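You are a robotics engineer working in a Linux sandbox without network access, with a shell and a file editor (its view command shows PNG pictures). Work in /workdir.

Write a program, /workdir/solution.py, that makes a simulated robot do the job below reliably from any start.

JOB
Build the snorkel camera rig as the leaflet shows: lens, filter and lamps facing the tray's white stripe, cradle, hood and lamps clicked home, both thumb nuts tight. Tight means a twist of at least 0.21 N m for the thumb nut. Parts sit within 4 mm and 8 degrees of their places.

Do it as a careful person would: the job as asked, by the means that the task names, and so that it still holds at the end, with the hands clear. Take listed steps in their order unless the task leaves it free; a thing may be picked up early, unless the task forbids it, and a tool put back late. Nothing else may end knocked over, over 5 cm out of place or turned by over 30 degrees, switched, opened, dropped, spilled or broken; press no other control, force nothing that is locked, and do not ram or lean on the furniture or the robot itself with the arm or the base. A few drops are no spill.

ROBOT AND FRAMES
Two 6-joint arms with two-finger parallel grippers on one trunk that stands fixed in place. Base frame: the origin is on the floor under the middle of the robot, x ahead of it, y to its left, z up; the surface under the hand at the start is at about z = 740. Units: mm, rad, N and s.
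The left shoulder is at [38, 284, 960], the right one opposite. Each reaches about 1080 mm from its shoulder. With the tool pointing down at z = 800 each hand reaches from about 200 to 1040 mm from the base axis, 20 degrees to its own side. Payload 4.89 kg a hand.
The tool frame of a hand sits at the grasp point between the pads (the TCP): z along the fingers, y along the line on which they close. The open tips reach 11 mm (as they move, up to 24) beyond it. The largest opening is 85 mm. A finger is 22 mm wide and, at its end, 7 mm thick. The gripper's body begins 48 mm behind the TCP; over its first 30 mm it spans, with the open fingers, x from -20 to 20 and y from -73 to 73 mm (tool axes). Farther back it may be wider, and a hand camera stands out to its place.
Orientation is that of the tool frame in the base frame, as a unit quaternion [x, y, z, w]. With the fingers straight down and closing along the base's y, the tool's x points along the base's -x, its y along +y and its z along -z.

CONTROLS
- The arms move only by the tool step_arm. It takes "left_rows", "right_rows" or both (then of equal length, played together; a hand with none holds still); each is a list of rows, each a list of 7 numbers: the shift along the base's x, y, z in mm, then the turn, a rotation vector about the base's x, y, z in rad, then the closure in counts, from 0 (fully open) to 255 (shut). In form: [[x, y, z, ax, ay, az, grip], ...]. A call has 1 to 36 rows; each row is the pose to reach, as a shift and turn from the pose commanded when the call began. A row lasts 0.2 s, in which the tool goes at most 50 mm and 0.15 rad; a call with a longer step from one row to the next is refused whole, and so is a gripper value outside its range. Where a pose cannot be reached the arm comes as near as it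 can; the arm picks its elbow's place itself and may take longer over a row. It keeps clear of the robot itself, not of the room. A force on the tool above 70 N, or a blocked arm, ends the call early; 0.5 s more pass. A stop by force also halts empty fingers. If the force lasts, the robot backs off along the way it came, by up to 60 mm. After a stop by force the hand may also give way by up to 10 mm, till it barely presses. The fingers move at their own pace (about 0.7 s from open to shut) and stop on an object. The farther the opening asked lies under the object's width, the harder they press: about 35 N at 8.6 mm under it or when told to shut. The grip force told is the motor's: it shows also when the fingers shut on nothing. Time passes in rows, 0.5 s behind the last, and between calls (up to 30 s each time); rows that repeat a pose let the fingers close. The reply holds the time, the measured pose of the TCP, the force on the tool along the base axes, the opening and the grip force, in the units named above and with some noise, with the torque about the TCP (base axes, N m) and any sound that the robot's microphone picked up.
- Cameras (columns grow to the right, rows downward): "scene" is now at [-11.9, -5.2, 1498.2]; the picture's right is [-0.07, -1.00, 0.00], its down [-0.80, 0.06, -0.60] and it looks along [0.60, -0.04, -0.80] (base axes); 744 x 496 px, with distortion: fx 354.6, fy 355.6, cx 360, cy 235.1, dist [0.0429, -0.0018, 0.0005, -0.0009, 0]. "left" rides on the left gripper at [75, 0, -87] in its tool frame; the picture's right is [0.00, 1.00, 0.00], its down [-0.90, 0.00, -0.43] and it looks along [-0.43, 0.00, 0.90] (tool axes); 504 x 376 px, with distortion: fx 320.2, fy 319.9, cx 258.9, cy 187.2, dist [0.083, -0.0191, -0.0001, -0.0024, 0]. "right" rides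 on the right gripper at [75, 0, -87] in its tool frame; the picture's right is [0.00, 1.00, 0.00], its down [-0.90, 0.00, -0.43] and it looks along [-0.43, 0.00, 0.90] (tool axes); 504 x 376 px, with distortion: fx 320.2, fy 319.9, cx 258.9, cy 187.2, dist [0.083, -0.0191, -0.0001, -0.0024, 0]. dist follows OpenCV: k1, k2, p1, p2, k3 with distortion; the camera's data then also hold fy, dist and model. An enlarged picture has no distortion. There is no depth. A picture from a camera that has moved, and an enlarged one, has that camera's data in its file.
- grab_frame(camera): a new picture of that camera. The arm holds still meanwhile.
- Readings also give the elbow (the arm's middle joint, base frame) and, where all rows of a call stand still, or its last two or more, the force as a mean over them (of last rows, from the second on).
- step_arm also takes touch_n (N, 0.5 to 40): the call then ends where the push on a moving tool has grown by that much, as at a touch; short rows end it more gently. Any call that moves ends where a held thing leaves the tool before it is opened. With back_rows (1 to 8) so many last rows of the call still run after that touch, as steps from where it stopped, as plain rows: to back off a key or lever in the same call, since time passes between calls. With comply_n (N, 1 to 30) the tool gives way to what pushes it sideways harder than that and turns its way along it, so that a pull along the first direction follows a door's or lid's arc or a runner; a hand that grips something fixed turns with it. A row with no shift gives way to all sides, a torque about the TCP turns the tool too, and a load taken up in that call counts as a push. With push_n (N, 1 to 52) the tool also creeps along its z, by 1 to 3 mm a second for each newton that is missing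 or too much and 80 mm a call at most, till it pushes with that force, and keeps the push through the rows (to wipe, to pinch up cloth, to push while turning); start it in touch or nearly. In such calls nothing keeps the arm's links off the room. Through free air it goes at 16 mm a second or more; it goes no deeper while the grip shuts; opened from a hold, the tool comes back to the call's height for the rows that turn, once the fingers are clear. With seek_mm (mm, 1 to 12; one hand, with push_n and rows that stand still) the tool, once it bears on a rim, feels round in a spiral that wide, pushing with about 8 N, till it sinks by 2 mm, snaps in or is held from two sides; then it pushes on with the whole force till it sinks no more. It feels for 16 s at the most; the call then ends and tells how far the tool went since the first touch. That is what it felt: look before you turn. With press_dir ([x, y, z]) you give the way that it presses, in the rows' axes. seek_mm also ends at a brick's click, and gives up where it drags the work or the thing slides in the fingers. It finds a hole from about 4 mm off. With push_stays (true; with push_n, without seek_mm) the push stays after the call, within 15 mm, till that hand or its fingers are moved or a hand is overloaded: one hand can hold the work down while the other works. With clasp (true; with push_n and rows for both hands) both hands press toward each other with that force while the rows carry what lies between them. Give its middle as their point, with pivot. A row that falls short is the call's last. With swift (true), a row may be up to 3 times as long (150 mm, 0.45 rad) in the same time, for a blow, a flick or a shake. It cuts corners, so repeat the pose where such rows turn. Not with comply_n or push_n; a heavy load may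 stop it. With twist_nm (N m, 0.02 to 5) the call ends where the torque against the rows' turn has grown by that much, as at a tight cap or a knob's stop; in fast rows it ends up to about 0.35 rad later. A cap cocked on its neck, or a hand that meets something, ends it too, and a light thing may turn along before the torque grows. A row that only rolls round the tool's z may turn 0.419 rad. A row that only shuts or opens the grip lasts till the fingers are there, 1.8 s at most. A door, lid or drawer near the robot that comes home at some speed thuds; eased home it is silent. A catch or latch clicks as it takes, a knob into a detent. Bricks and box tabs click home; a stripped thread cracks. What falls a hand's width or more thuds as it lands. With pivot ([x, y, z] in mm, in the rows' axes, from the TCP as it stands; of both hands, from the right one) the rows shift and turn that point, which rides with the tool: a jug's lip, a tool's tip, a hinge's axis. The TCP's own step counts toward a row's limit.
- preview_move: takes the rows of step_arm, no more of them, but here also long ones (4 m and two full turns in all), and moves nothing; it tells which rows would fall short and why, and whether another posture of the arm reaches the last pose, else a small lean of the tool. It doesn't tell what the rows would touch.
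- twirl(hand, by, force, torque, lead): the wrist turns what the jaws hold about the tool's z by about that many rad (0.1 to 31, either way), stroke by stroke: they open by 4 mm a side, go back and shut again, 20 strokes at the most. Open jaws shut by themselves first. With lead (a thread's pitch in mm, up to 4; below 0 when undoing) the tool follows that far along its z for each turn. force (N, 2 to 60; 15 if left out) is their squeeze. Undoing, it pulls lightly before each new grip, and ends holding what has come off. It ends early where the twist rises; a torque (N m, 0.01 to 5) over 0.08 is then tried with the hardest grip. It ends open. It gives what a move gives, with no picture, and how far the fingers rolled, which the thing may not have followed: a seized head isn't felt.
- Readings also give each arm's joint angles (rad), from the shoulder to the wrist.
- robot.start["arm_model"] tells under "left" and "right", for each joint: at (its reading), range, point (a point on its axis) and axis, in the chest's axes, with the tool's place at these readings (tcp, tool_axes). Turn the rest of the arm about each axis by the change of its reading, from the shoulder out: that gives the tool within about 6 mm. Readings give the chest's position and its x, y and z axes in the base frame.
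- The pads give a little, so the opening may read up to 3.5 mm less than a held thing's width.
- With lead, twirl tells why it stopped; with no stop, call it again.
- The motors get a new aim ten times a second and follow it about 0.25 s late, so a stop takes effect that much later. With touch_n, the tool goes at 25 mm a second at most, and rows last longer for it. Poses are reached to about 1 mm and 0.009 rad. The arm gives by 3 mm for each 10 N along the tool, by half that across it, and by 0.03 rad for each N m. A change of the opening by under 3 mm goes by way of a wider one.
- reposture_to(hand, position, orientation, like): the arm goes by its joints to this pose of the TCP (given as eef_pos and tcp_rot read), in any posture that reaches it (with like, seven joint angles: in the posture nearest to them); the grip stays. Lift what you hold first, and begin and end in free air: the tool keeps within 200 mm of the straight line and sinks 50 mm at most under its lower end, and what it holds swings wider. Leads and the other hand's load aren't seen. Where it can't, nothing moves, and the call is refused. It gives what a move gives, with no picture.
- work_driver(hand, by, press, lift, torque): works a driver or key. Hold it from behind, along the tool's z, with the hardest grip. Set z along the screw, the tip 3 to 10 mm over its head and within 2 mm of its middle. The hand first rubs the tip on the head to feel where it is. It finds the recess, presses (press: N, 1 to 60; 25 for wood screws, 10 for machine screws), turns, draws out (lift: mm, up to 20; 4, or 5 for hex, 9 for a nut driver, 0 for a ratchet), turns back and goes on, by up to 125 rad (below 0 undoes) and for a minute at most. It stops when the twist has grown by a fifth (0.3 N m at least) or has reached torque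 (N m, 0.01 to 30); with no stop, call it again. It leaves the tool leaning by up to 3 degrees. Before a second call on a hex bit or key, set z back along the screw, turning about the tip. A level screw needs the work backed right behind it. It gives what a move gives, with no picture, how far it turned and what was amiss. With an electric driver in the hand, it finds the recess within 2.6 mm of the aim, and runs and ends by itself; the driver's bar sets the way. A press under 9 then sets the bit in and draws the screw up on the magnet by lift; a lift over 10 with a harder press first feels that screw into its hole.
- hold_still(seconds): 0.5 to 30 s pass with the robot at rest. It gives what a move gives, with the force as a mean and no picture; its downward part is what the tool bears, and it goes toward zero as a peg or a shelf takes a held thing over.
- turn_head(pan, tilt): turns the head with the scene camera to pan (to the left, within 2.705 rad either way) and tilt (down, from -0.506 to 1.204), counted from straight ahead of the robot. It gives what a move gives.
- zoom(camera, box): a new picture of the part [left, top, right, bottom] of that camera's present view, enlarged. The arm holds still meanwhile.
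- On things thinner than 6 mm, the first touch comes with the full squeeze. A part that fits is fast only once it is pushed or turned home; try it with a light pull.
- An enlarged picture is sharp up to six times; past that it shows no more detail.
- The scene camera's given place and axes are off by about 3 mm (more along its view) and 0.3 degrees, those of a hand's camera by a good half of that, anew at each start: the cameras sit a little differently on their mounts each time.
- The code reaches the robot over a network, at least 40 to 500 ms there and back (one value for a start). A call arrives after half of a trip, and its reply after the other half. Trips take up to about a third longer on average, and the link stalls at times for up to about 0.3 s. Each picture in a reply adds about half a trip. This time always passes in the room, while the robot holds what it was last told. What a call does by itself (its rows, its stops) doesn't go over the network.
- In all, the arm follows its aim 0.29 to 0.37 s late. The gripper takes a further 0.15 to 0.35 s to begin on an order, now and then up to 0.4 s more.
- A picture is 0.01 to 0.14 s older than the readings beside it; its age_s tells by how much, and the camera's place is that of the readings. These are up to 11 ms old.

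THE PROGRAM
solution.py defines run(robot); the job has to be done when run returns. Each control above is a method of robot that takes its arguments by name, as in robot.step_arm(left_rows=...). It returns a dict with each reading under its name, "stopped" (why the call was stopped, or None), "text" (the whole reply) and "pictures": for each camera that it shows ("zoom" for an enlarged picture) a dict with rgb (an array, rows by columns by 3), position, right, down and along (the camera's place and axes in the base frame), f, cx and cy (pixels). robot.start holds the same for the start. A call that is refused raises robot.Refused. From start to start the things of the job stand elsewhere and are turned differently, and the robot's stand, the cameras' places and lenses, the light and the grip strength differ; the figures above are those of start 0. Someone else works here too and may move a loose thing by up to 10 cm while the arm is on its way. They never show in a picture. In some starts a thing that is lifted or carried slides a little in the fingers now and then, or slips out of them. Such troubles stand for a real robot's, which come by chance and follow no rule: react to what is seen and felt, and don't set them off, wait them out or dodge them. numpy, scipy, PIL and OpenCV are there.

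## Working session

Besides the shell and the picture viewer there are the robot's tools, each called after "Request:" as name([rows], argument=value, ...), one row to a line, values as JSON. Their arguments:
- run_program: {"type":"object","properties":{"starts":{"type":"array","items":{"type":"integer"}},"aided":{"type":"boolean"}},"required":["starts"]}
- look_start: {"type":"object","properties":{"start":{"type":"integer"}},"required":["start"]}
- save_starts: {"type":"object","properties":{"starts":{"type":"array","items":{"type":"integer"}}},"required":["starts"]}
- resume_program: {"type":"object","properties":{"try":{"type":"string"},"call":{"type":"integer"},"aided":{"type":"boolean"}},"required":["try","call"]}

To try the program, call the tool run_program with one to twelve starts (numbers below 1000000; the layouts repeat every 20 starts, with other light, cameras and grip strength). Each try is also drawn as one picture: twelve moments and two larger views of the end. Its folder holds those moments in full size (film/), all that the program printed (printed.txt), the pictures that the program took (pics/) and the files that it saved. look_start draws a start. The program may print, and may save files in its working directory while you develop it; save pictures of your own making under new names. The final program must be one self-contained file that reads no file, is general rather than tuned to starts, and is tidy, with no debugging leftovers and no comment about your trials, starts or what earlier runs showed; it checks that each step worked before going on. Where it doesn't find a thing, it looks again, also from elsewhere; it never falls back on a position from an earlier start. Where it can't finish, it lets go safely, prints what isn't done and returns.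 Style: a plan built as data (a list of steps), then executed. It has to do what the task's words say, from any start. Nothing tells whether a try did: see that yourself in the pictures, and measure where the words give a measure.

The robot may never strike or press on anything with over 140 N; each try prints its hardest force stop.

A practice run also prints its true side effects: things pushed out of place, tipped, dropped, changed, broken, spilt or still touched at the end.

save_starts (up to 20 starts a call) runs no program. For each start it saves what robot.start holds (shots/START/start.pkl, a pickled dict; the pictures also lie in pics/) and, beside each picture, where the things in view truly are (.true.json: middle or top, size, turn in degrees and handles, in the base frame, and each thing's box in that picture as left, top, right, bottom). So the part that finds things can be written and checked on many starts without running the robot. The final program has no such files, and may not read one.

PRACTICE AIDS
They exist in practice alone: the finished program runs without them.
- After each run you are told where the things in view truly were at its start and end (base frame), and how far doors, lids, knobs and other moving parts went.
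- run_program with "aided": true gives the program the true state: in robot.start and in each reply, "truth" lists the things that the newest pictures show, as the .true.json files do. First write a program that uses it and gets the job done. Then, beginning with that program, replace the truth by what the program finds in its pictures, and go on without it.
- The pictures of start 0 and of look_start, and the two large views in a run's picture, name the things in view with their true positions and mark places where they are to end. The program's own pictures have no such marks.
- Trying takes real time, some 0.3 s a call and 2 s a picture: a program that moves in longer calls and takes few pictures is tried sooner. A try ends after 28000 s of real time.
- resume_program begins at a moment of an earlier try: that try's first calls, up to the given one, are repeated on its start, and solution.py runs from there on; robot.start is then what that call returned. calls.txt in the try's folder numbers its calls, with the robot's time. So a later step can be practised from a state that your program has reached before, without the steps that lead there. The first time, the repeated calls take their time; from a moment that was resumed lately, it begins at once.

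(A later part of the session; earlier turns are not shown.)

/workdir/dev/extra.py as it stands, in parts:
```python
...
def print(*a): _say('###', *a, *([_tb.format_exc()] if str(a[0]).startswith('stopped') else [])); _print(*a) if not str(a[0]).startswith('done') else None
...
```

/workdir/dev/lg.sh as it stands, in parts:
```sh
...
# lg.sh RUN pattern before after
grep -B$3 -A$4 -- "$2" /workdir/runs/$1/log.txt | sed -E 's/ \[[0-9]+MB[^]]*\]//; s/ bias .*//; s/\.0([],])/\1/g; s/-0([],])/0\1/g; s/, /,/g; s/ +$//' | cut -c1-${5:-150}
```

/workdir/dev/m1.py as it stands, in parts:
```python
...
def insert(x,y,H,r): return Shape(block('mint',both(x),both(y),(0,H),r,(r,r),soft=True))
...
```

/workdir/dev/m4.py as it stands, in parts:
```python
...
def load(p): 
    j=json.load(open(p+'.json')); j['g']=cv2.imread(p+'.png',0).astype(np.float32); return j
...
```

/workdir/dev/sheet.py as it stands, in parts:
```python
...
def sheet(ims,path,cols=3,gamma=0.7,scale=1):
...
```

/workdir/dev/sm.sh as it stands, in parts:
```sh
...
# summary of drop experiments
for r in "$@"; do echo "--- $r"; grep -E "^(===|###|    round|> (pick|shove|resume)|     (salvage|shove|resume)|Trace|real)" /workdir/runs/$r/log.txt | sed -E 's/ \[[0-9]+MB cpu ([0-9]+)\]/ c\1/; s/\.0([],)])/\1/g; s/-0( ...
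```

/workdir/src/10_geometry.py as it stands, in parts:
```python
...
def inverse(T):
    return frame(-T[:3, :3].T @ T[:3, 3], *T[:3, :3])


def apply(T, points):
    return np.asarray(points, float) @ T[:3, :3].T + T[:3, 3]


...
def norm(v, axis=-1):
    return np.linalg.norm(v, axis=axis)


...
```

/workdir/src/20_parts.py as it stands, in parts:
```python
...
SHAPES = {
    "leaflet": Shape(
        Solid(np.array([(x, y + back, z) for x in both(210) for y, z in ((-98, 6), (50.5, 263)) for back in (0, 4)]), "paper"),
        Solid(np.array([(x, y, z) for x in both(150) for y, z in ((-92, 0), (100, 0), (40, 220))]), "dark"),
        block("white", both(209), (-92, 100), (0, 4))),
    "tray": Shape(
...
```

```bash
cd /workdir && f() { sed -E 's/ \[[0-9]+MB[^]]*\]//; s/ bias .*//; s/\.0([],])/\1/g; s/-0([],])/0\1/g; s/, /,/g; s/ +$//' | cut -c1-${1:-200}; }; sed -n '/### done: float/,$p' runs/029_start2/log.txt | grep -v "^  File\|^    [a-z~^]" | grep -v "settle \['nut'\].* s 5" | f 190
```

```text
### done: float
> pick nut right tilt 0 effort 2.3 w 30.0
  336 742s l n18 [445.3,517.3,1065.1] F [0,1,0] w 60.8
  337 744s l n5 [401,601.3,1080.7] F [0,-1,0] w 60.8
  338 746s r n10 [532,-303,849.6] F [0,1,1] w 46.7
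> locate right nut
  339 look locate
     settle ['nut'] d [-0.1,0.07,0] [0,0,0.001] share 0.55 s 1.0
  340 749s r n2 [528.1,-303.4,850.9] F [0,0,0] w 46.7
  341 752s r n7 [527.1,-302.9,785.2] F [0,0,0] w 46.7  {'touch_n': 7}
> confirm right nut
  342 look confirm
     settle ['nut'] d [0.51,0.41,0] [0,0,0] share 0.65 s 1.0
  343 754s r n2 [528.7,-302.9,766] F [0,0,0] w 46.7  {'touch_n': 7}
  344 755s r n1 [528.8,-303,764.9] F [0,0,0] w 46.7
  345 757s r n1 [528.8,-303.1,764.8] F [0,0,-1] w 30.1
> seat right nut
  346 759s r n5 [527.8,-302.2,854.5] F [1,0,0] w 30.1 nut@[441.55,7.22,89.7]
  347 762s r n9 [573.4,18.6,956.3] F [0,0,0] w 30.1 nut@[117.79,1.03,191.5]
> measure_hold right
  348 look measure_hold
     settle ['nut'] d [-0.23,0.14,-0.15] [0,0.001,-0.001] share 0.81 s 0.4
> aim right
  349 look aim
     settle ['tray'] d [-0.07,-0.4,-0.03] [0,0,-0.001] share 0.78 s 0.6
  350 765s r n2 [571.4,18.1,957.1] F [0,-1,0] w 30.1 nut@[118.94,-0.83,192.58]
  351 767s r n5 [571.7,20,935.5] F [0,1,0] w 30.1 nut@[117.01,-0.84,170.98] {'touch_n': 5}
  352 768s r n2 [570.9,19,931.2] F [0,-1,-1] w 30.1 nut@[118.13,-1.47,166.68] {'touch_n': 5}
  353 771s r n13 [571.6,18.8,908.2] F [1,0,2] w 30.1 nut@[118.19,-0.81,143.68] {'touch_n': 5} TOUCH
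  354 772s r n5 [571.6,18.8,908.2] F [0,-1,1] w 30.1 nut@[118.19,-0.81,143.68] {'touch_n': 5} TOUCH
  355 775s r n10 [571.6,18.8,908.2] F [0,0,3] w 30.1 nut@[118.21,-0.75,143.68] {'push_n': 4}
  356 776s r n1 [571.8,18.8,906.9] F [0,0,0] w 37.7
  357 778s r n1 [571.9,19.4,908.9] F [0,0,0] w 37.7
  358 778s r n1 [570.8,17.9,908.7] F [-1,0,0] w 37.7
  359 780s r n1 [571.6,18,908.5] F [0,0,0] w 37.7
  360 781s r n1 [571.8,19.1,909.9] F [0,0,0] w 37.7
  361 782s r n1 [571,19,908.8] F [1,0,-1] w 37.7
  362 783s r n1 [571.7,17.8,909.6] F [0,0,0] w 37.7
  363 784s r n1 [571.8,18.9,909.5] F [0,0,1] w 37.7
   ?? ['fingers rolled: 18.5','strokes: 7']
  364 852s r n0 [571.2,18.8,907.8] F [0,-1,0] w 45.0  {'by': 22,'force': 15,'torque': 0.3,'lead': 1.0}  {'fingers rolled': 18.5,'strokes': 7}
   ?? ['fingers rolled: 15.708','strokes: 6']
  365 917s r n0 [571,18.8,906.2] F [0,0,0] w 45.0  {'by': 22,'force': 15,'torque': 0.3,'lead': 1.0}  {'fingers rolled': 15.708,'strokes': 6}
   ?? ['fingers rolled: 3.595','strokes: 4']
  366 954s r n0 [570.8,18.4,906.4] F [0,-1,0] w 44.5  {'by': 22,'force': 15,'torque': 0.3,'lead': 1.0} the twist at the wrist rose to the torque asked for {'fingers rolled': 3.595,'strokes':
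  367 956s r n3 [570.9,17.8,935.7] F [0,0,0] w 44.9
> is_seated right nut
> measure_tray right
  368 958s r n5 [532.3,146.1,1001.3] F [0,0,0] w 44.4
  369 look measure_tray
     settle ['tray'] d [-0.35,-0.96,0] [0,0,-0.001] share 0.68 s 3.0
     settle ['nut'] d [-0.2,0.16,0.61] [0,0,-0.001] share 0.66 s 1
> pick nut left tilt 0 effort 2.3 w 30.0
  370 964s r n18 [401.7,-600.5,1082.8] F [1,1,0] w 44.4
  371 969s l n19 [395.1,-136.5,851] F [0,1,0] w 46.3
> locate left nut
  372 look locate
     settle ['nut'] d [-0.02,0.04,0] [0,0,0] share 0.58 s 1.0
  373 971s l n2 [390.6,-134.4,849.8] F [0,0,0] w 46.3
  374 975s l n7 [388.8,-134.7,783.4] F [0,0,0] w 46.3  {'touch_n': 7}
> confirm left nut
  375 look confirm
     settle ['nut'] d [0.08,0.06,0] [0,0,-0.001] share 0.58 s 1.0
  376 977s l n2 [391.3,-135.4,765.2] F [1,-1,0] w 46.3  {'touch_n': 7}
  377 978s l n1 [390.4,-135.2,765.2] F [0,0,0] w 46.3
  378 979s l n1 [390.5,-135.2,765] F [2,0,0] w 28.5
> seat left nut
  379 982s l n5 [390.3,-134.2,856] F [-1,0,0] w 0.0 nut@[298.5,-153.52,91]  stopped in row 5 (left hand): the held thing left the tool; the commanded pose is now the measured one
### nut: the nut is no longer in the left hand
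> recover
> survey
  380 986s l n19 [401.7,598.8,1080.9] F [0,0,0] w 0.0
    [('leaflet',[883,10,740,-89]),('tray',[589,135,740,-99]),('bar',[589,135,838,81]),('stand',[767,414,740,-70]),('hood',[589,135,764,-99]),('cradle',[589,135,754,-99]),('camera',[590,141,7
> measure_tray left
  386 1004s l n12 [529.4,145.2,1003.7] F [0,-1,1] w 0.0
  387 look measure_tray
     settle ['tray'] d [0.48,0.52,0] [0,0,-0.007] share 0.68 s 3.0
> find_part nut
> inspect nut
  388 1008s l n12 [400.7,598.6,1077.3] F [0,-1,-1] w 0.0
  389 1010s r n3 [471.4,-638,1082.9] F [-1,-1,0] w 84.8
  390 1014s r n14 [398.6,-78.8,940.2] F [1,0,0] w 84.8
  391 1015s r n4 [342.9,-137.3,879.6] F [0,0,0] w 84.8
  392 look inspect
  393 1020s r n14 [317,-182.1,880.7] F [0,0,-1] w 84.8
  394 look inspect
  395 1024s r n14 [367.5,-205.1,881.1] F [0,0,0] w 84.8
  396 look inspect
> pick nut left tilt -0 effort 2.4 w 30.0
  397 1037s r n16 [399.6,-596.6,1079.9] F [0,0,0] w 84.8
  398 1042s l n19 [345.7,-169.4,852.5] F [0,0,0] w 46.5
> locate left nut
  399 look locate
     settle ['nut'] d [-0.05,0.04,0] [0,0,0] share 0.58 s 1.0
  400 1044s l n2 [348.1,-171.4,849.1] F [-1,0,0] w 46.5
  401 1047s l n7 [347.8,-172.2,782.3] F [1,0,0] w 46.5  {'touch_n': 7}
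> confirm left nut
  402 look confirm
     settle ['nut'] d [0.14,0.4,0] [0,0,0] share 0.07 s 1.0
### nut: the nut has moved
> recover
  403 1049s l n4 [348.8,-170.5,852.6] F [-1,0,-1] w 46.5
> survey
  404 1054s l n19 [399.4,598.2,1078.5] F [0,0,0] w 46.5
    [('leaflet',[883,10,740,-89]),('tray',[589,135,740,-99]),('bar',[589,135,838,81]),('stand',[767,414,740,-70]),('hood',[589,135,764,-99]),('cradle',[589,135,754,-99]),('camera',[590,141,7
> measure_tray left
  410 1070s l n12 [532,144.6,1002.1] F [1,0,0] w 46.5
  411 look measure_tray
     settle ['tray'] d [0.09,0.33,0] [0,0,-0.007] share 0.68 s 3.0
> find_part nut
> inspect nut
  412 1074s l n12 [398.6,600.4,1078.4] F [-1,0,1] w 46.5
  413 1077s r n13 [406.8,-200.9,878.7] F [-1,0,0] w 84.8
  414 look inspect
  415 1082s r n14 [372.5,-238.4,880.8] F [0,0,0] w 84.8
  416 look inspect
  417 1086s r n14 [418.4,-269.6,880.4] F [0,0,1] w 84.8
  418 look inspect
> pick nut right tilt -0 effort 3.2 w 30.0
  419 1099s r n14 [404.8,-235.1,849.6] F [0,0,0] w 45.4
> locate right nut
  420 look locate
     settle ['nut'] d [0.03,0.03,0] [0,0,0] share 0.62 s 1.0
  421 1101s r n2 [404.7,-235,850.7] F [0,0,-1] w 45.4
  422 1105s r n7 [404.6,-234.9,784] F [0,1,0] w 45.4  {'touch_n': 7}
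> confirm right nut
  423 look confirm
     settle ['nut'] d [0.66,-0.09,0] [0,0,0] share 0.68 s 1.0
  424 1107s r n2 [404.8,-235,765.5] F [1,0,0] w 45.4  {'touch_n': 7}
  425 1108s r n1 [405.8,-234.3,765.8] F [-1,0,0] w 45.4
  426 1110s r n1 [405.9,-234.4,765.8] F [0,1,0] w 29.4
> seat right nut
  427 1112s r n5 [405.7,-234.5,855.3] F [0,0,-1] w 29.4 nut@[393.76,-123.87,89.5]
  428 1114s r n3 [405.2,-234.5,939.1] F [1,0,0] w 29.4 nut@[393.84,-124.37,173.3]
  429 1117s r n13 [609.9,251.5,958.3] F [0,0,0] w 29.4 nut@[-118.09,0.67,192.5]
> measure_hold right
  430 look measure_hold
     settle ['nut'] d [-0.36,-0.02,-0.11] [0,0.001,-0.001] share 0.81 s 0.4
> aim right
  431 look aim
     settle ['tray'] d [-0.12,0.38,-0.23] [0,0,0] share 0.73 s 0.6
  432 1120s r n2 [609.8,252,958.5] F [0,0,-1] w 29.4 nut@[-118.43,0.6,193.1]
  433 1122s r n5 [608.9,252.3,937.7] F [1,0,-1] w 29.4 nut@[-118.79,-0.39,172.3] {'touch_n': 5}
  434 1123s r n2 [610.2,252.4,932.5] F [0,1,0] w 29.4 nut@[-118.87,0.88,167.1] {'touch_n': 5}
  435 1126s r n14 [609.3,250.9,901.6] F [0,0,1] w 29.1 nut@[-117.27,0.27,136.2] {'touch_n': 5} TOUCH
  436 1129s r n10 [609.3,251,901.5] F [0,-1,4] w 29.1 nut@[-117.41,0.24,136.1] {'push_n': 4}
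  437 1131s r n1 [609.3,251,901.6] F [0,-1,0] w 37.4
  438 1132s r n1 [608.2,251.2,899.8] F [0,0,0] w 37.4
  439 1133s r n1 [609.2,251.2,902.1] F [0,0,0] w 37.4
   ?? ['fingers rolled: 18.326','strokes: 7']
  440 1200s r n0 [609.1,251.4,904.1] F [0,1,0] w 43.8  {'by': 22,'force': 15,'torque': 0.3,'lead': 1.0}  {'fingers rolled': 18.326,'strokes': 7}
   ?? ['fingers rolled: 15.708','strokes: 6']
  441 1265s r n0 [609.2,251.1,905.5] F [0,-1,0] w 42.4  {'by': 22,'force': 15,'torque': 0.3,'lead': 1.0}  {'fingers rolled': 15.708,'strokes': 6}
   ?? ['fingers rolled: 15.708','strokes: 6']
  442 1330s r n0 [608.7,252.1,905.8] F [0,1,0] w 42.4  {'by': 22,'force': 15,'torque': 0.3,'lead': 1.0}  {'fingers rolled': 15.708,'strokes': 6}
   ?? ['fingers rolled: 15.708','strokes: 6']
  443 1395s r n0 [608.8,252.4,905.4] F [1,0,0] w 42.4  {'by': 22,'force': 15,'torque': 0.3,'lead': 1.0}  {'fingers rolled': 15.708,'strokes': 6}
   ?? ['fingers rolled: 15.708','strokes: 6']
  444 1460s r n0 [608.7,251.5,905.6] F [0,0,0] w 42.4  {'by': 22,'force': 15,'torque': 0.3,'lead': 1.0}  {'fingers rolled': 15.708,'strokes': 6}
   ?? ['fingers rolled: 15.708','strokes: 6']
  445 1525s r n0 [608.3,250.9,906.6] F [0,0,0] w 42.4  {'by': 22,'force': 15,'torque': 0.3,'lead': 1.0}  {'fingers rolled': 15.708,'strokes': 6}
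   ?? ['fingers rolled: 15.708','strokes: 6']
  446 1590s r n0 [608.9,251.4,907.7] F [1,-1,1] w 42.4  {'by': 22,'force': 15,'torque': 0.3,'lead': 1.0}  {'fingers rolled': 15.708,'strokes': 6}
### stopped: a nut does not get tight. Not done: nut,lamp Traceback (most recent call last):
           ~~~~~~~~~~~~^^^^^^
             ~^^^^^^^^^^^^^^^
       ~~~~~~~~~~~^^^^^^^^^^^^^^^^^^^^^^^^^^^^^^^^^
           ~~~~~~~~~~~~~~~~~~~~~~~~~~^^^^^^^^^^^^^
<run_path>.Stuck: a nut does not get tight

> withdraw
  447 1591s r n3 [608.9,250.4,938.6] F [0,0,-1] w 42.4
  448 1597s r n21 [397.5,-601.7,1081.3] F [1,0,0] w 42.4
real 2559 s
```

```bash
cd /workdir && for s in 2 12 105 106 109 13; do echo "== $s"; grep -E "    round" runs/029_start$s/log.txt | sed -E 's/\.0([],)])/\1/g; s/, /,/g' | cut -c1-200; done; ls runs/029_start2 | grep -v "^v0"; cat runs/029_start2/printed.txt | tail; python - <<'E'
import pickle,glob
f=sorted(glob.glob('/workdir/runs/029_start2/v*.pkl'))[-1]
v=pickle.load(open(f,'rb'))
for t in v['truth']: print(t)
E
```

```text
== 2
    round [351,-172,747] True [347.3,-171.7,747.4] up [0,-0,1] x [1,-0.02,0] home [([571,18,883],-177,0),([347,-171,747],139,180)]
    round [408,-234,747] True [404.9,-235.1,747.4] up [-0,0,1] x [-1,0.1,-0] home [([571,18,883],-177,0),([405,-235,747],124,180)]
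== 12
    round [554,171,753] True [552.9,172.8,752.9] up [0,0,1] x [0.27,0.96,0] home [([553,173,752],74,0)]
    round [653,-164,748] True [654.4,-163.3,747.9] up [-0,-0,1] x [0.89,0.46,-0] home [([387,-458,747],139,0),([654,-163,747],102,0)]
    round [386,-455,748] True [330.8,-534.1,896.6] up [-0.97,-0.02,0.23] x [-0.22,-0.05,-0.97] UPSET [([387,-458,747],139,0),([651,-155,747],99,0)]
== 105
    round [743,-176,755] True [735.7,-175.1,762.4] up [0.33,-0.03,0.94] x [0.07,-0.94,0.33] UPSET [([736,-175,761],72,161),([703,-60,862],96,0)]
    round [530,150,755] True [529,149.7,754.7] up [0,0,1] x [0.48,0.88,0] home []
== 106
    round [510,-147,746] True [510.5,-148.1,746.5] up [0,-0,1] x [0.88,0.48,0] home [([510,-148,746],166,180),([668,-108,760],51,0)]
== 109
    round [597,33,747] True [594.3,32.5,747.1] up [-0,-0,1] x [-0.7,0.72,-0] home [([594,32,747],-42,0),([442,-96,883],-55,0)]
== 13
    round [1061,-364,762] True [1080.7,-366.7,758] up [-1,-0,0] x [-0,0,-1] UPSET [([1080,-367,758],-131,90)]
    round [440,-150,762] True [438,-151.4,762.2] up [0,-0,1] x [-0.71,-0.71,0] home [([438,-152,761],-135,0)]
calls.txt
film
film.png
log.txt
pics
printed.txt
solution.py
nut: the nut is no longer in the left hand
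nut: the nut has moved
stopped: a nut does not get tight. Not done: nut, lamp
{'name': 'camera tray', 'centre': [590.0, 135.0, 822.0], 'size': [290.0, 84.0, 164.0], 'yaw': -99.0, 'tilt': 0, 'foot_top_z': [740.0, 904.0]}
{'name': 'snorkel camera', 'centre': [590.0, 141.0, 785.0], 'size': [59.0, 31.0, 42.0], 'yaw': -99.0, 'tilt': 0, 'foot_top_z': [764.0, 807.0]}
{'name': 'anti-fog insert', 'centre': [584.0, 102.0, 784.0], 'size': [8.0, 31.0, 40.0], 'yaw': -99.0, 'tilt': 0, 'foot_top_z': [764.0, 804.0]}
{'name': 'dive filter', 'centre': [565.0, 145.0, 799.0], 'size': [39.0, 3.0, 58.0], 'yaw': -98.0, 'tilt': 0, 'foot_top_z': [770.0, 828.0]}
{'name': 'bridge bar', 'centre': [590.0, 135.0, 843.0], 'size': [276.0, 28.0, 10.0], 'yaw': 81.0, 'tilt': 0, 'foot_top_z': [838.0, 848.0]}
{'name': 'trim weight', 'centre': [572.0, 19.0, 760.0], 'size': [42.0, 40.0, 12.0], 'yaw': -128.0, 'tilt': 0, 'foot_top_z': [754.0, 766.0]}
{'name': 'hand grip', 'centre': [571.0, 19.0, 802.0], 'size': [29.0, 28.0, 72.0], 'yaw': -9.0, 'tilt': 0, 'foot_top_z': [766.0, 838.0]}
{'name': 'foam float', 'centre': [571.0, 19.0, 862.0], 'size': [52.0, 49.0, 28.0], 'yaw': -135.0, 'tilt': 0, 'foot_top_z': [848.0, 876.0]}
{'name': 'trim weight', 'centre': [608.0, 252.0, 760.0], 'size': [42.0, 40.0, 12.0], 'yaw': -59.0, 'tilt': 0, 'foot_top_z': [754.0, 766.0]}
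{'name': 'hand grip', 'centre': [608.0, 251.0, 802.0], 'size': [29.0, 28.0, 72.0], 'yaw': -54.0, 'tilt': 0, 'foot_top_z': [766.0, 838.0]}
{'name': 'foam float', 'centre': [608.0, 251.0, 862.0], 'size': [52.0, 49.0, 28.0], 'yaw': 147.0, 'tilt': 0, 'foot_top_z': [848.0, 876.0]}
{'name': 'housing cradle', 'centre': [590.0, 135.0, 766.0], 'size': [92.0, 49.0, 24.0], 'yaw': -99.0, 'tilt': 0, 'foot_top_z': [754.0, 778.0]}
{'name': 'housing hood', 'centre': [586.0, 136.0, 795.0], 'size': [90.0, 55.0, 62.0], 'yaw': -99.0, 'tilt': 0, 'foot_top_z': [764.0, 826.0]}
{'name': 'thumb nut', 'centre': [571.0, 18.0, 883.0], 'size': [30.0, 29.0, 14.0], 'yaw': -177.0, 'tilt': 0, 'foot_top_z': [876.0, 890.0]}
{'name': 'dive lamp', 'centre': [835.0, -260.0, 761.0], 'size': [36.0, 46.0, 43.0], 'yaw': 74.0, 'tilt': 0, 'foot_top_z': [740.0, 783.0]}
{'name': 'thumb nut', 'centre': [609.0, 251.0, 940.0], 'size': [30.0, 29.0, 14.0], 'yaw': 149.0, 'tilt': 179, 'foot_top_z': [933.0, 947.0]}
```

```bash
cd /workdir && export OMP_NUM_THREADS=1 && cat dev/views.py | head -30; cat dev/sheet.py; grep -n "look" runs/029_start106/log.txt | sed -n '/^2[0-9][0-9]:\|^3[0-9][0-9]:/p' | cut -c1-40 | tr '\n' ' '
```

```text
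import pickle,glob,numpy as np,sys
sys.path.insert(0,'/workdir/dev')
def load(m,path):
    d=pickle.load(open(path,'rb'))
    T=d['told']
    v=m.View(dict(right=T[:3,0],down=T[:3,1],along=T[:3,2],position=T[:3,3],rgb=d['rgb'],f=d['f'],cx=d['centre'][0]+.5,cy=d['centre'][1]+.5),d['mount'])
    v.camera=m.shifted(v.camera,d.get('offset',np.zeros(3)))
    v.fixtures=[(m.jaws(round(d['width'])),d['tool'])]
    v.d=d; v.name=path.split('/')[-1][:-4]
    return v
def run(m,r):
    return [load(m,p) for p in sorted(glob.glob(f'/workdir/runs/{r}/v*.pkl'))]
import numpy as np
from PIL import Image
def sheet(ims,path,cols=3,gamma=0.7,scale=1):
    h=max(i.shape[0] for i in ims); w=max(i.shape[1] for i in ims)
    rows=(len(ims)+cols-1)//cols
    W=np.zeros((rows*h,cols*w,3),np.uint8)
    for k,i in enumerate(ims):
        W[k//cols*h:k//cols*h+i.shape[0],k%cols*w:k%cols*w+i.shape[1]]=(255*(i/255.)**gamma).astype(np.uint8)
    im=Image.fromarray(W)
    if scale!=1: im=im.resize((int(im.width*scale),int(im.height*scale)),Image.LANCZOS)
    im.save(path)
202:  106 look measure_hold bias [0.6, 0 208:  107 look aim bias [0.5, 0.1, -0.1] 221:  117 look measure_tray bias [0.8, 0 228:  119 look locate bias [0.3, 0.3, 0. 235:  122 look confirm bias [0.6, 0.5, 0 246:  130 look measure_hold bias [0.4, 0 252:  131 look aim bias [0.5, 0.3, -0.1] 265:  140 look measure_tray bias [0.3, - 273:  143 look locate bias [-0.2, -0.6,  279:  146 look confirm bias [-0.3, -0.4, 289:  153 look measure_hold bias [-0.3,  295:  154 look aim bias [-0.1, -0.5, 1.7 311:  167 look measure_tray bias [-0.5,  317:  169 look locate bias [-0.5, -0.2,  323:  172 look confirm bias [-0.3, -0.5, 333:  181 look measure_tray bias [0.4, 0 338:  183 look locate bias [0.8, 0.1, -0 344:  186 look confirm bias [0.6, 0.2, - 359: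  199 look measure_tray bias [0.6, 0 365:  202 look inspect bias [-0.5, -0.6, 367:  204 look inspect bias [-0.2, -0.3, 369:  206 look inspect bias [-0.4, -0.4, 375:  209 look locate bias [0.6, 0.0, 0. 381:  212 look confirm bias [0.3, 0.2, - 391:  219 look measure_hold bias [0.4, - 397:  220 look aim bias [0.3, -0.2, -0.1 
```

```bash
cd /workdir && export OMP_NUM_THREADS=1 && cat > dev/crop.py <<'E'
"""crop.py kind half RUN:n ... -> pics/crop.png: enlarged crops round the (held or nearest) part"""
import sys; sys.path.insert(0,'dev'); import build,views,sheet,numpy as np,cv2
m=build.load('31')
ims=[]
for a in sys.argv[1:]:
    kind,r,n=a.split(':'); v=views.load(m,f'runs/{r}/v{int(n):04d}.pkl'); s=m.SHAPES[kind]
    c=[p for k,p,car in v.d['things'] if k==kind and p is not None and car!='tray']
    p=min(c,key=lambda p:np.linalg.norm(p[:3,3]-v.d['tool'][:3,3]))
    L=m.apply(m.inverse(v.camera),m.apply(p,s.middle)); uv=L[:2]/L[2]*v.f+v.centre; h=s.radius*1.5/L[2]*v.f
    M=np.array([[2*h/400,0,uv[0]-h],[0,2*h/400,uv[1]-h]])
    ims.append(cv2.warpAffine(v.rgb.astype(np.uint8),M,(400,400),flags=cv2.INTER_CUBIC|cv2.WARP_INVERSE_MAP))
sheet.sheet(ims,'pics/crop.png',4,1.0)
E
python dev/crop.py nut:029_start2:342 nut:029_start2:348 nut:029_start2:423 nut:029_start2:430 weight:029_start106:186 weight:029_start106:153 weight:029_start106:212 weight:029_start106:219 2>&1 | tail -3
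```

```text
(no output)
```

View /workdir/pics/crop.png

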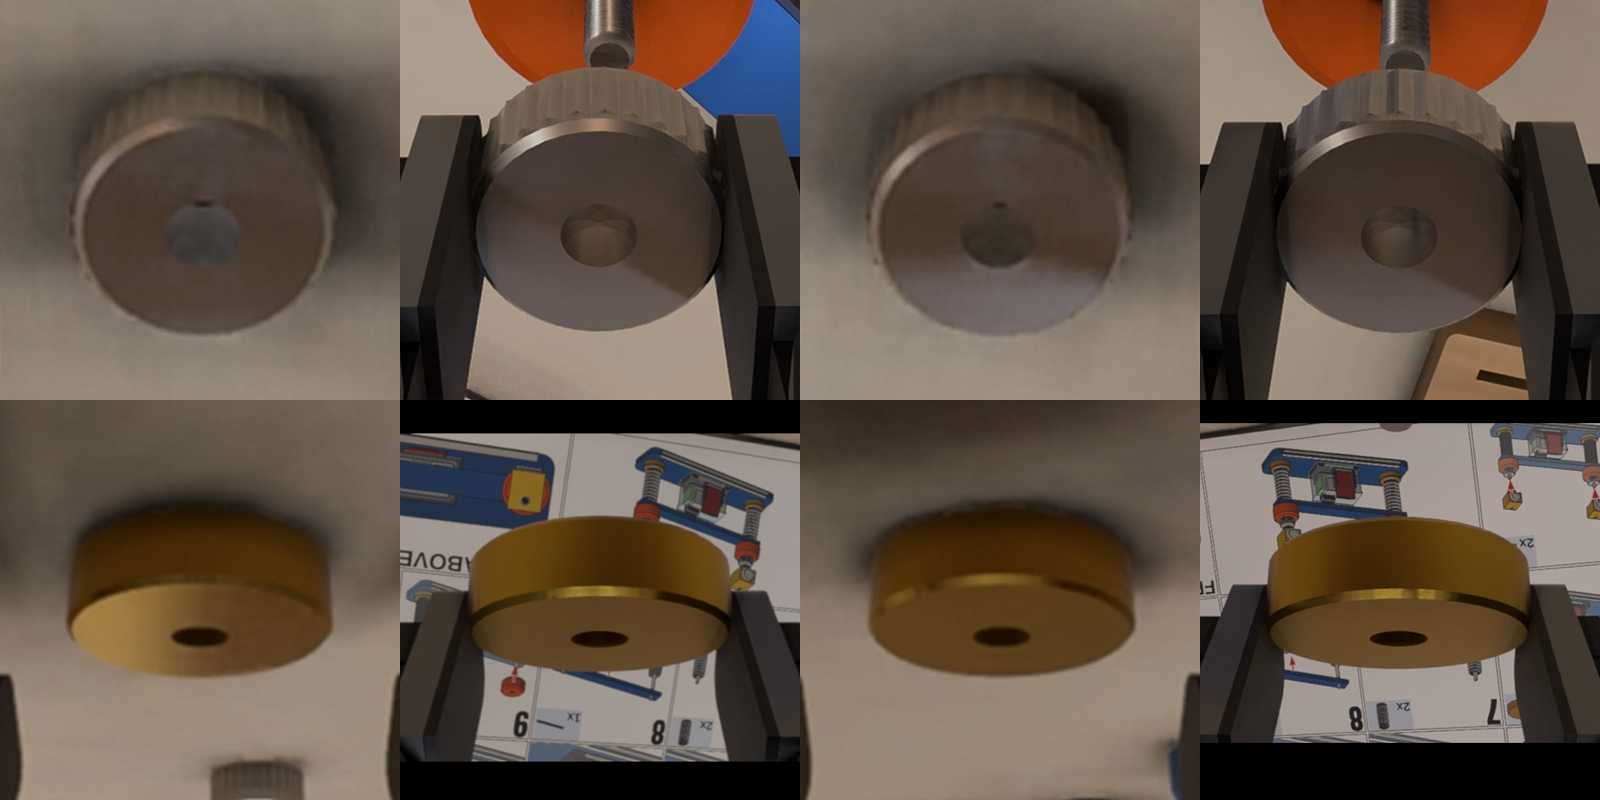

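```bash
cd /workdir && cat > dev/f.sh <<'E'
#!/bin/bash
grep -v "^  File\|^    [a-z~^].*[()]$\|^ *[~^]*$" | grep -v "settle \[.*\] .* s 5$" | sed -E 's/ \[[0-9]+MB[^]]*\]//; s/ bias .*//; s/\.0([],])/\1/g; s/-0([],])/0\1/g; s/, /,/g; s/ +$//' | cut -c1-${1:-170}
E
chmod +x dev/f.sh; sed -n '/^  413 /,$p' runs/029_start12/log.txt | dev/f.sh 150 | head -70; grep "^    \[('leaflet" runs/029_start12/log.txt | tail -6 | sed -E "s/.*(\('nut'.*)\('filter.*/\1/"
```

```text
  413 892s r n5 [653.6,-163.2,852.2] F [0,0,1] w 0.0 nut@[131.91,-175.85,87.6]  stopped in row 5 (right hand): the held thing left the tool; the comma
### nut: the nut is no longer in the right hand
> recover
> survey
  414 896s r n14 [400,-602.1,1075.5] F [0,0,0] w 0.0
    [('leaflet',[940,-182,741,-83]),('tray',[506,-2,741,5]),('bar',[506,-2,839,-175]),('stand',[658,130,741,-91]),('hood',[506,-2,765,5]),('cradle',[5
> measure_tray right
  420 913s r n16 [500.6,58.6,1004.2] F [0,0,0] w 0.0
  421 look measure_tray
     settle ['tray'] d [-0.09,0.91,0] [0,0,0.006] share 0.79 s 3.0
> find_part nut
> inspect nut
  422 917s r n13 [407.1,-425.2,882.8] F [0,0,0] w 85.1
  423 look inspect
  424 919s r n4 [401.5,-421.6,879.7] F [0,0,0] w 85.1
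  425 look inspect
  426 924s r n18 [388.7,-472.2,880.9] F [0,0,1] w 85.1
  427 927s r n8 [384.4,-493.1,880.4] F [0,0,0] w 85.1
  428 look inspect
    round [386,-455,748] True [330.8,-534.1,896.6] up [-0.97,-0.02,0.23] x [-0.22,-0.05,-0.97] UPSET [([387,-458,747],139,0),([651,-155,747],99,0)]
> resume nut nut
     resume False
> salvage nut
> pick nut right tilt -43 effort 1.7 w 30.0
  429 941s r n4 [462,-508.9,940.7] F [0,-1,0] w 45.9
  430 945s r n18 [438.5,-539.6,939.7] F [1,0,1] w 45.9
  431 949s r n15 [420.5,-557.8,940.9] F [-1,0,0] w 45.9
  432 951s r n3 [344.4,-530.8,907.4] F [0,0,0] w 45.9
> confirm right nut
  433 look confirm
     settle ['nut'] d [0.35,-0.78,0] [0,0,-0.008] share 0.15 s 1.0
### nut: the nut has moved
> recover
  434 952s r n4 [344.6,-530,955.6] F [0,-1,0] w 45.9
> survey
  435 954s r n3 [420.3,-557.3,956] F [0,1,0] w 45.9
  436 959s r n18 [459.1,-625.7,1057] F [0,0,0] w 45.9
  437 960s r n5 [471.8,-635.8,1080.5] F [0,1,-1] w 45.9
  438 962s r n3 [400.4,-597.7,1080.1] F [0,1,-1] w 45.9
    [('leaflet',[940,-182,741,-83]),('tray',[506,-2,741,5]),('bar',[506,-2,839,-175]),('stand',[658,130,741,-91]),('hood',[506,-2,765,5]),('cradle',[5
> measure_tray right
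  444 978s r n16 [499.6,57.1,999.6] F [0,0,1] w 45.9
  445 look measure_tray
     settle ['tray'] d [0.25,0.77,0] [0,0,0.005] share 0.76 s 3.0
> find_part nut
> inspect nut
  446 982s r n14 [374.9,-508,1067] F [0,0,-1] w 85.1
  447 983s r n2 [379.7,-502.3,1063.8] F [-2,0,-1] w 85.1
  448 look inspect
  449 985s r n4 [375.1,-482.4,1015] F [1,0,-1] w 85.1
  450 look inspect
### nut: the right hand has no free way
> recover
> survey
  451 990s r n18 [402.7,-600,1080] F [0,1,1] w 85.1
    [('leaflet',[940,-182,741,-83]),('tray',[506,-2,741,5]),('bar',[506,-2,839,-175]),('stand',[658,130,741,-91]),('hood',[506,-2,765,5]),('cradle',[5
> measure_tray right
  457 1008s r n16 [497.5,54.8,1005.3] F [0,0,0] w 85.1
  458 look measure_tray
     settle ['tray'] d [-0.17,0.78,0] [0,0,0.005] share 0.76 s 3.0
> find_part nut
> inspect nut
  459 1012s r n14 [379.7,-500.1,1063] F [0,0,0] w 85.1
  460 look inspect
  461 1014s r n4 [373.9,-482.4,1014.5] F [0,0,0] w 85.1
  462 look inspect
### nut: the right hand has no free way
> recover
> survey
  463 1019s r n18 [402.7,-600.5,1076.3] F [0,0,0] w 85.1
('nut', [693.0, -422.0, 741.0, 1.0]), 
('nut', [653.0, -164.0, 741.0, -1.0]), 
('nut', [650.0, -156.0, 741.0, -1.0]), 
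('nut', [650.0, -156.0, 741.0, -1.0]), 
('nut', [650.0, -156.0, 741.0, -2.0]), 
('nut', [650.0, -156.0, 741.0, -2.0]), 
```

```bash
cd /workdir && cat src/31_paint.py; grep "^    \[('leaflet" runs/029_start12/log.txt | sed -E "s/.*'weight'[^)]*\), (\('nut'.*)\('filter.*/\1/"
```

```text
# ----------------------------------------------------------------------------
# Finding shapes by their colours
# ----------------------------------------------------------------------------

# How each paint looks, against the table's colour: means and spreads of (brightness, redness, blueness).
PAINTS = {
    "table": [((0, 0, 0), (0.1, 0.018, 0.022)), ((-0.25, 0.01, -0.01), (0.3, 0.03, 0.04))],
    "blue": [((-0.75, -0.65, 0.6), (0.35, 0.15, 0.13)), ((0, -0.45, 0.35), (0.4, 0.2, 0.2))],
    "brass": [((-0.7, 0.19, -0.72), (0.35, 0.06, 0.2)), ((0.1, 0.1, -0.5), (0.3, 0.07, 0.25))],
    "yellow": [((-0.35, 0.09, -1.05), (0.2, 0.05, 0.2)), ((-0.7, 0.13, -0.8), (0.4, 0.07, 0.3))],
    "orange": [((-0.6, 0.72, -0.85), (0.25, 0.12, 0.2)), ((-1.1, 0.72, -0.55), (0.4, 0.18, 0.25))],
    "red": [((-1.2, 1.2, -0.1), (0.4, 0.45, 0.15)), ((-0.7, 0.65, 0), (0.4, 0.2, 0.13))],
    "dark": [((-1.8, -0.02, 0.06), (0.4, 0.08, 0.1)), ((-0.95, -0.1, 0.17), (0.3, 0.05, 0.08))],
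    "glass": [((-0.38, -0.13, 0.08), (0.17, 0.04, 0.04)), ((-0.5, -0.18, 0.1), (0.3, 0.07, 0.06))],
    "mint": [((-0.05, -0.25, -0.1), (0.2, 0.07, 0.06)), ((-0.5, -0.22, -0.18), (0.35, 0.1, 0.1))],
    "steel": [((-0.1, -0.03, 0.09), (0.3, 0.035, 0.035)), ((-0.55, 0.02, 0.02), (0.25, 0.035, 0.05)),
              ((0.42, -0.11, 0.15), (0.15, 0.03, 0.035))],
    "white": [((0.25, -0.08, 0.13), (0.17, 0.035, 0.045)), ((-0.4, -0.03, 0.06), (0.3, 0.04, 0.05))],
    "wood": [((-0.3, 0.16, -0.19), (0.2, 0.035, 0.05)), ((-0.9, 0.2, -0.27), (0.35, 0.05, 0.07))],
}


def largest_patch(mask):
    count, labels, stats, _ = cv2.connectedComponentsWithStats(mask)
    if count < 2:
        raise Trouble("the picture shows nothing that is known")
    return np.argwhere(labels == 1 + stats[1:, cv2.CC_STAT_AREA].argmax())[:, ::-1].astype(np.int32)


class Colours:
    """For each pixel of a view, the evidence for each paint."""

    def __init__(self, view, table_colour):
        self.view = view
        shade = np.log(cv2.GaussianBlur(view.rgb, (0, 0), 0.8) + 12) - table_colour.astype(np.float32)
        look = np.dstack([shade.mean(2), shade[..., 0] - shade[..., 1], shade[..., 2] - shade[..., 1]])
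        odds = {paint: sum((1 + (((look - np.float32(mean)) / np.float32(spread)) ** 2).sum(2) / 8) ** -5.5
                           / np.float32(np.prod(spread)) for mean, spread in looks) for paint, looks in PAINTS.items()}
        other = odds["table"] + 0.05 * sum(odds.values()) + 0.3
        self.bare = odds["table"] > 0.5 * sum(odds.values()) + 30
        self.evidence = {paint: np.log((odds[paint] + 0.1) / other).clip(-2, 2) for paint in PAINTS}
        lines = cv2.morphologyEx(look[..., 0], cv2.MORPH_BLACKHAT, np.ones((9, 9))) > 0.12
        self.printed = cv2.erode(cv2.morphologyEx(lines.astype(np.uint8), cv2.MORPH_CLOSE, np.ones((41, 41))), np.ones((31, 31)))
        self.evidence["paper"] = 4.0 * cv2.dilate(self.printed, np.ones((41, 41))) - 2
        self.open = np.ones(self.bare.shape, np.uint8)

    def rim_of_table(self):
        """The pixels at the corners of the table's outline."""
        return cv2.convexHull(largest_patch(cv2.erode(self.bare * self.open, np.ones((5, 5)))))[:, 0]

    def foot_of_print(self, level):
        """Where the largest printed area, under its middle, meets the table."""
        u, v = largest_patch(self.printed * self.open).T
        lowest = [v[u == column].max() for column in np.unique(u)]
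        return self.view.at_height((np.median(u[v > np.median(v)]), np.median(lowest) + 15), level)

    def cover(self, shape, T, wholly=True):
        """Leaves out the pixels that a known thing explains: all that it spans, or those of them that have its paints."""
        for solid in shape.filled:
            explained = self.view.silhouette(solid, T)
            if not wholly and solid.paint not in ("hand", "paper"):
                explained &= self.evidence[solid.paint] > -0.7
            self.open[explained] = 0

    def score(self, shape, poses, count=None):
        """For each pose, the evidence summed over the shape's visible skin, and how large that skin looks."""
        if len(poses) > 1000:
            return np.hstack([self.score(shape, some, count) for some in np.array_split(poses, len(poses) // 500)])
        points, paints, shown = shape.skin
        seen_as = (inverse(self.view.camera) @ poses).astype(np.float32)
        towards = -np.einsum("nij,ni->nj", seen_as[:, :3, :3], seen_as[:, :3, 3]) - shape.middle
        areas = shown[(towards @ DIRECTIONS.T).argmax(1), :count] * len(points) / len(points[:count])
        local = points[:count].astype(np.float32) @ seen_as[:, :3, :3].transpose(0, 2, 1) + seen_as[:, None, :3, 3]
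        uv = self.view.pixels(local).round()
        u, v = uv.clip(0, self.view.size - 1).astype(int).transpose(2, 0, 1)
        areas = areas * self.view.inside(uv) * self.open[v, u] * (1000 / local[..., 2]) ** 2
        total = 0
        for paint in set(paints[:count]):
            k = np.flatnonzero(paints[:count] == paint)
            total = total + (areas[:, k] * self.evidence[paint][v[:, k], u[:, k]]).sum(1)
        return total, areas.sum(1)

    def guesses(self, shape, T, reach, turn, plane=None):
        """Likely poses within a reach and a turn of T, which is moved in its own xy-plane or in the given one."""
        plane = T if plane is None else plane
        step = np.array([1, 1, 0]) * np.clip(reach / 4, 2, 14) + (0, 0, min(turn / 3, 16 / shape.radius, 0.3) + 1e-9)
        shifts = np.arange(-round(reach / step[0]), round(reach / step[0]) + 1)
        turns = np.arange(-round(turn / step[2]), round(turn / step[2]) + 1)
        moves = grid(shifts, shifts, turns) * step
        near = grid((0, -1, 1), (0, -1, 1), (0, -1, 1) if turn else (0,)) * step

        def rate(moves, count):
            return self.score(shape, plane @ planar(moves) @ inverse(plane) @ T, count)[0]

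        scores, found = rate(moves, 200), []
        while len(found) < (6 if turn > 1 else 2) and scores.max() > 0:
            move = moves[scores.argmax()]
            scores[(norm(moves[:, :2] - move[:2]) < 2.5 * step[0]) & (abs(wrap(moves[:, 2] - move[2])) < 0.8)] = 0
            for scale, count in ((0.5, 600), (0.25, 1200), (0.1, None)):
                for _ in range(8):
                    best = rate(move + scale * near, count).argmax()
                    move = move + scale * near[best]
                    if best == 0:
                        break
            found.append(plane @ planar(move[None])[0] @ inverse(plane) @ T)
        return found

    def spots(self, shape, height, count):
        """Places on a level plane where the shape's paints gather."""
        _, paints, shown = shape.skin
        share = {paint: shown[:, paints == paint].sum() / shown.sum() for paint in set(paints)}
        heat = sum(s * self.evidence[paint].clip(0) for paint, s in share.items()) * self.open
        distance = self.view.reach(self.view.at_height(self.view.size / 2, height))
        size = 0.4 * shape.radius * self.view.f / distance
        shrink = max(1, int(size / 3))
        heat = cv2.GaussianBlur(cv2.blur(heat, (shrink, shrink))[::shrink, ::shrink], (0, 0), size / shrink)
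        v, u = np.nonzero((heat == cv2.dilate(heat, np.ones((7, 7)))) & (heat > 0.3 * heat.max() + 1e-3))
        return self.view.at_height(np.column_stack([u, v])[np.argsort(-heat[v, u])[:count]] * shrink, height)

    def judge(self, shape, guesses, sigma=(4, 4, 0, 0, 0, 0.1), about=None):
        """Settles the better guesses on the picture's edges; gives those that will do as (merit, pose)."""
        if not guesses:
            return []
        scores = self.score(shape, np.array(guesses))[0]
        spreads = np.array([3, 2, 1.2, 0.7]) * max(self.view.reach(guesses[0][:3, 3]) / self.view.f, 0.6)
        good = []
        for k in np.argsort(-scores)[:4]:
            if scores[k] >= scores.max() - 0.3 * abs(scores.max()):
                T, share = settle([self.view], shape, guesses[k], sigma, spreads, about)
                (score,), (area,) = self.score(shape, T[None])
                if will_do(score, area, share):
                    good.append(((score + area) * share, T))
        return good


def will_do(score, area, share):
    return share > 0.42 and score / (area + 1e-9) + 4 * share > 2.4


def best(judged):
    return max(judged, key=lambda entry: entry[0])[1] if judged else None


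def tumble(seen, shape, level):
    """Likely poses, the best first, of a shape that may lie anyhow: many random ones climb on the colours of several views."""
    rng = np.random.default_rng(0)
    spots = np.vstack([colours.spots(shape, level + height, 2) for colours in seen for height in (15, 50, 100, 150)]).repeat(150, 0)
    if not len(spots):
        return []
    turns = Rotation.from_euler("xyz", rng.normal(0, (0.2, 0.2, 9), spots.shape)) * CUBE_TURNS[rng.integers(24, size=len(spots))]
    poses, corners = spatial(spots, turns), shape.corners - shape.middle

    def rate(poses, count):
        poses[:, 2, 3] = np.maximum(poses[:, 2, 3], level - (poses[:, 2, :3] @ corners.T).min(1))
        return sum(colours.score(shape, poses @ pose(-shape.middle), count)[0] for colours in seen)

    for keep, step, count in ((500, 8, 200), (200, 4, 400), (80, 2, 800), (40, 1, 1600)):
        scores = rate(poses, count)
        order = np.argsort(-scores)[:keep]
        poses, scores = poses[order], scores[order]
        for _ in range(25):
            moves = rng.normal(0, step, (2, len(poses), 3)) * (rng.random((2, len(poses), 3)) < 0.5)
            tried = poses @ spatial(moves[0], Rotation.from_rotvec(moves[1] / np.maximum(np.hypot(*[np.roll(shape.half, k) for k in (1, 2)]), 15)))
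            rated = rate(tried, count)
            poses[rated > scores], scores = tried[rated > scores], np.maximum(rated, scores)
    return [poses[k] @ pose(-shape.middle) for k in np.argsort(-scores) if scores[k] > 0]


def laid_flat(kind, T, level):
    """The nearest pose in which a part lies squarely on the table."""
    shape, down = SHAPES[kind], -T[2, :3]
    face = down * (1, 1, 0) if kind in ROUND and abs(down[2]) < 0.7 else down * (abs(down) == abs(down).max())
    flat = shape.turned(T, unit(np.cross(face, down)) * np.arccos(min(unit(face) @ down, 1)))
    return shifted(flat, (level - shape.bottom(flat)) * Z)


def any_pose(seen, kind, level, guesses):
    """The pose of a part that may lie anyhow, though most likely flat on the table; None if the views don't show it."""
    shape, views, distinct = SHAPES[kind], [colours.view for colours in seen], []

    def judge(guess, sigma=(4, 4, 4, 0.15, 0.15, 0.15)):
        """The settled guess: how well it fits, the pose, and how large it looks."""
        T, share = settle(views, shape, guess, sigma, (3, 2, 1.2, 0.7), pose(apply(guess, shape.middle)))
        score, area = np.sum([colours.score(shape, T[None]) for colours in seen], (0, 2))
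        fits = will_do(score, area, share) and shape.bottom(T) > level - 3
        return (1 + score / area) * share if fits else 0, T, area

    for T in tumble(seen, shape, level):
        if len(distinct) < 8 and all(distance_moved(shape, T, other) > 6 for other in distinct):
            distinct.append(T)
    found = max(map(judge, guesses + distinct), key=lambda entry: entry[0] * entry[2], default=(0,))
    if not found[0]:
        return None
    merit, T, _ = max([found] + [judge(shape.turned(found[1], np.pi * axis)) for axis in np.eye(3)], key=lambda entry: entry[0])
    flat_merit, flat, _ = judge(laid_flat(kind, T, level), (4, 4, 0, 0, 0, 0.15))
    return flat if flat_merit > 0.87 * merit or distance_moved(shape, flat, T) < 2.5 else T
('nut', [387.0, -455.0, 740.0, 1.0]), ('nut', [693.0, -421.0, 740.0, 0.0]), 
('nut', [386.0, -455.0, 741.0, 2.0]), ('nut', [693.0, -422.0, 741.0, 0.0]), 
('nut', [386.0, -455.0, 741.0, 3.0]), ('nut', [693.0, -422.0, 741.0, 1.0]), 
('nut', [386.0, -455.0, 741.0, 4.0]), ('nut', [693.0, -422.0, 741.0, 1.0]), 
('nut', [386.0, -455.0, 741.0, 3.0]), ('nut', [653.0, -164.0, 741.0, -1.0]), 
('nut', [386.0, -455.0, 741.0, 4.0]), ('nut', [650.0, -156.0, 741.0, -1.0]), 
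('nut', [337.0, -532.0, 895.0, -168.0]), ('nut', [650.0, -156.0, 741.0, -1.0]), 
('nut', [337.0, -532.0, 895.0, -168.0]), ('nut', [650.0, -156.0, 741.0, -2.0]), 
('nut', [337.0, -532.0, 895.0, -168.0]), ('nut', [650.0, -156.0, 741.0, -2.0]), 
```

```bash
cd /workdir && export OMP_NUM_THREADS=1 && cat dev/q6.py; python dev/q6.py 029_start12:423 029_start12:425 029_start12:428 2>&1 | tail -3
```

```text
"""plain sheet of saved views: q6.py RUN:n RUN:n ..."""
import sys,pickle; sys.path.insert(0,'dev')
import sheet,numpy as np
ims=[]
for a in sys.argv[1:]:
    r,n=a.split(':'); ims.append((255*(pickle.load(open('runs/%s/v%04d.pkl'%(r,int(n)),'rb'))['rgb']/255)**.8).astype(np.uint8))
sheet.sheet(ims,'pics/q5.png',3,1)
```

View /workdir/pics/q5.png

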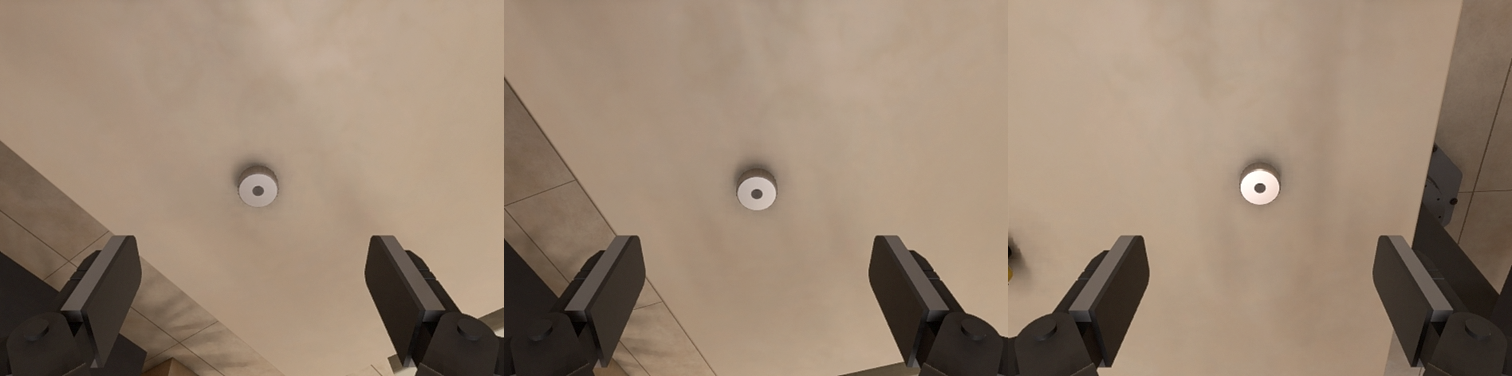

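```bash
cd /workdir && f=runs/029_start12/log.txt; grep -B14 "fingers met something" $f | dev/f.sh 170; echo; grep -B8 "did not get to its goal" $f | dev/f.sh 330; echo; grep -B7 "stand is not where" $f | dev/f.sh 170; grep "^    \[('leaflet" $f | head -5 | sed -E "s/.*(\('stand'[^)]*\)).*(\('cradle'[^)]*\)).*/\1 \2/"
```

```text
     settle ['cradle'] d [-0.01,-0.01,0] [0,0,0] share 0.68 s 1.0
    at [453.5,141.2,740.9,66.8]
> pick cradle right tilt 0 effort 1.4 w 39.6
  28 85s l n4 [465.8,116,940.7] F [0,0,0] w 85.1
  29 89s l n14 [470.2,637.5,1079.5] F [-1,-1,0] w 85.1
  30 90s l n3 [403.3,601.5,1077.3] F [1,-1,0] w 85.1
  31 95s r n18 [455.3,140.6,939.5] F [1,0,1] w 56.3
  32 96s r n3 [452.9,137.4,857] F [1,0,0] w 56.1
> locate right cradle
  33 look locate
     settle ['cradle'] d [0.02,0.01,0] [0,0,0] share 0.68 s 1.0
    at [454.3,141.1,740.9,66.7]
  34 98s r n2 [453.9,141.6,860.4] F [0,0,0] w 56.4
  35 102s r n7 [451.6,142,795.5] F [0,0,0] w 55.8  {'touch_n': 7}
### cradle: the fingers met something on their way down to the cradle

  58 150s r n1 [549.1,171.8,774.9] F [1,0,-1] w 56.7
  59 153s r n1 [549.1,171.8,774.9] F [0,0,0] w 40.1
> seat right cradle
  60 155s r n5 [549.5,174.5,864.8] F [1,0,-1] w 0.0 cradle@[62.07,171.26,89.9]
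### cradle: the cradle is no longer in the right hand
> recover
> survey
  61 156s r n20 [550,173.9,864] F [1,0,0] w 0.0   stopped in row 1 (right hand): the held thing left the tool; the commanded pose is now the measured one
### cradle: the right hand did not get to its goal

     settle ['tray'] d [0.92,0.16,0] [0,0,0.001] share 0.82 s 3.0
     settle ['camera'] d [1.02,-0.54,-0.28] [0,0,-0.001] share 0.67 s 1
### done: camera
> pick insert left tilt 0 effort 2.6 w 31.2
  127 294s l n7 [673.6,124,876.3] F [0,0,0] w 40.8
> locate left stand
  128 look locate
### insert: the stand is not where it was
('stand', [659.0, 131.0, 740.0, -90.0]) ('cradle', [456.0, 140.0, 740.0, 66.0])
('stand', [658.0, 130.0, 741.0, -91.0]) ('cradle', [550.0, 170.0, 741.0, 74.0])
('stand', [658.0, 130.0, 741.0, -91.0]) ('cradle', [554.0, 171.0, 741.0, 74.0])
('stand', [658.0, 130.0, 741.0, -91.0]) ('cradle', [506.0, -2.0, 755.0, 5.0])
('stand', [658.0, 130.0, 741.0, -91.0]) ('cradle', [506.0, -2.0, 755.0, 5.0])
```

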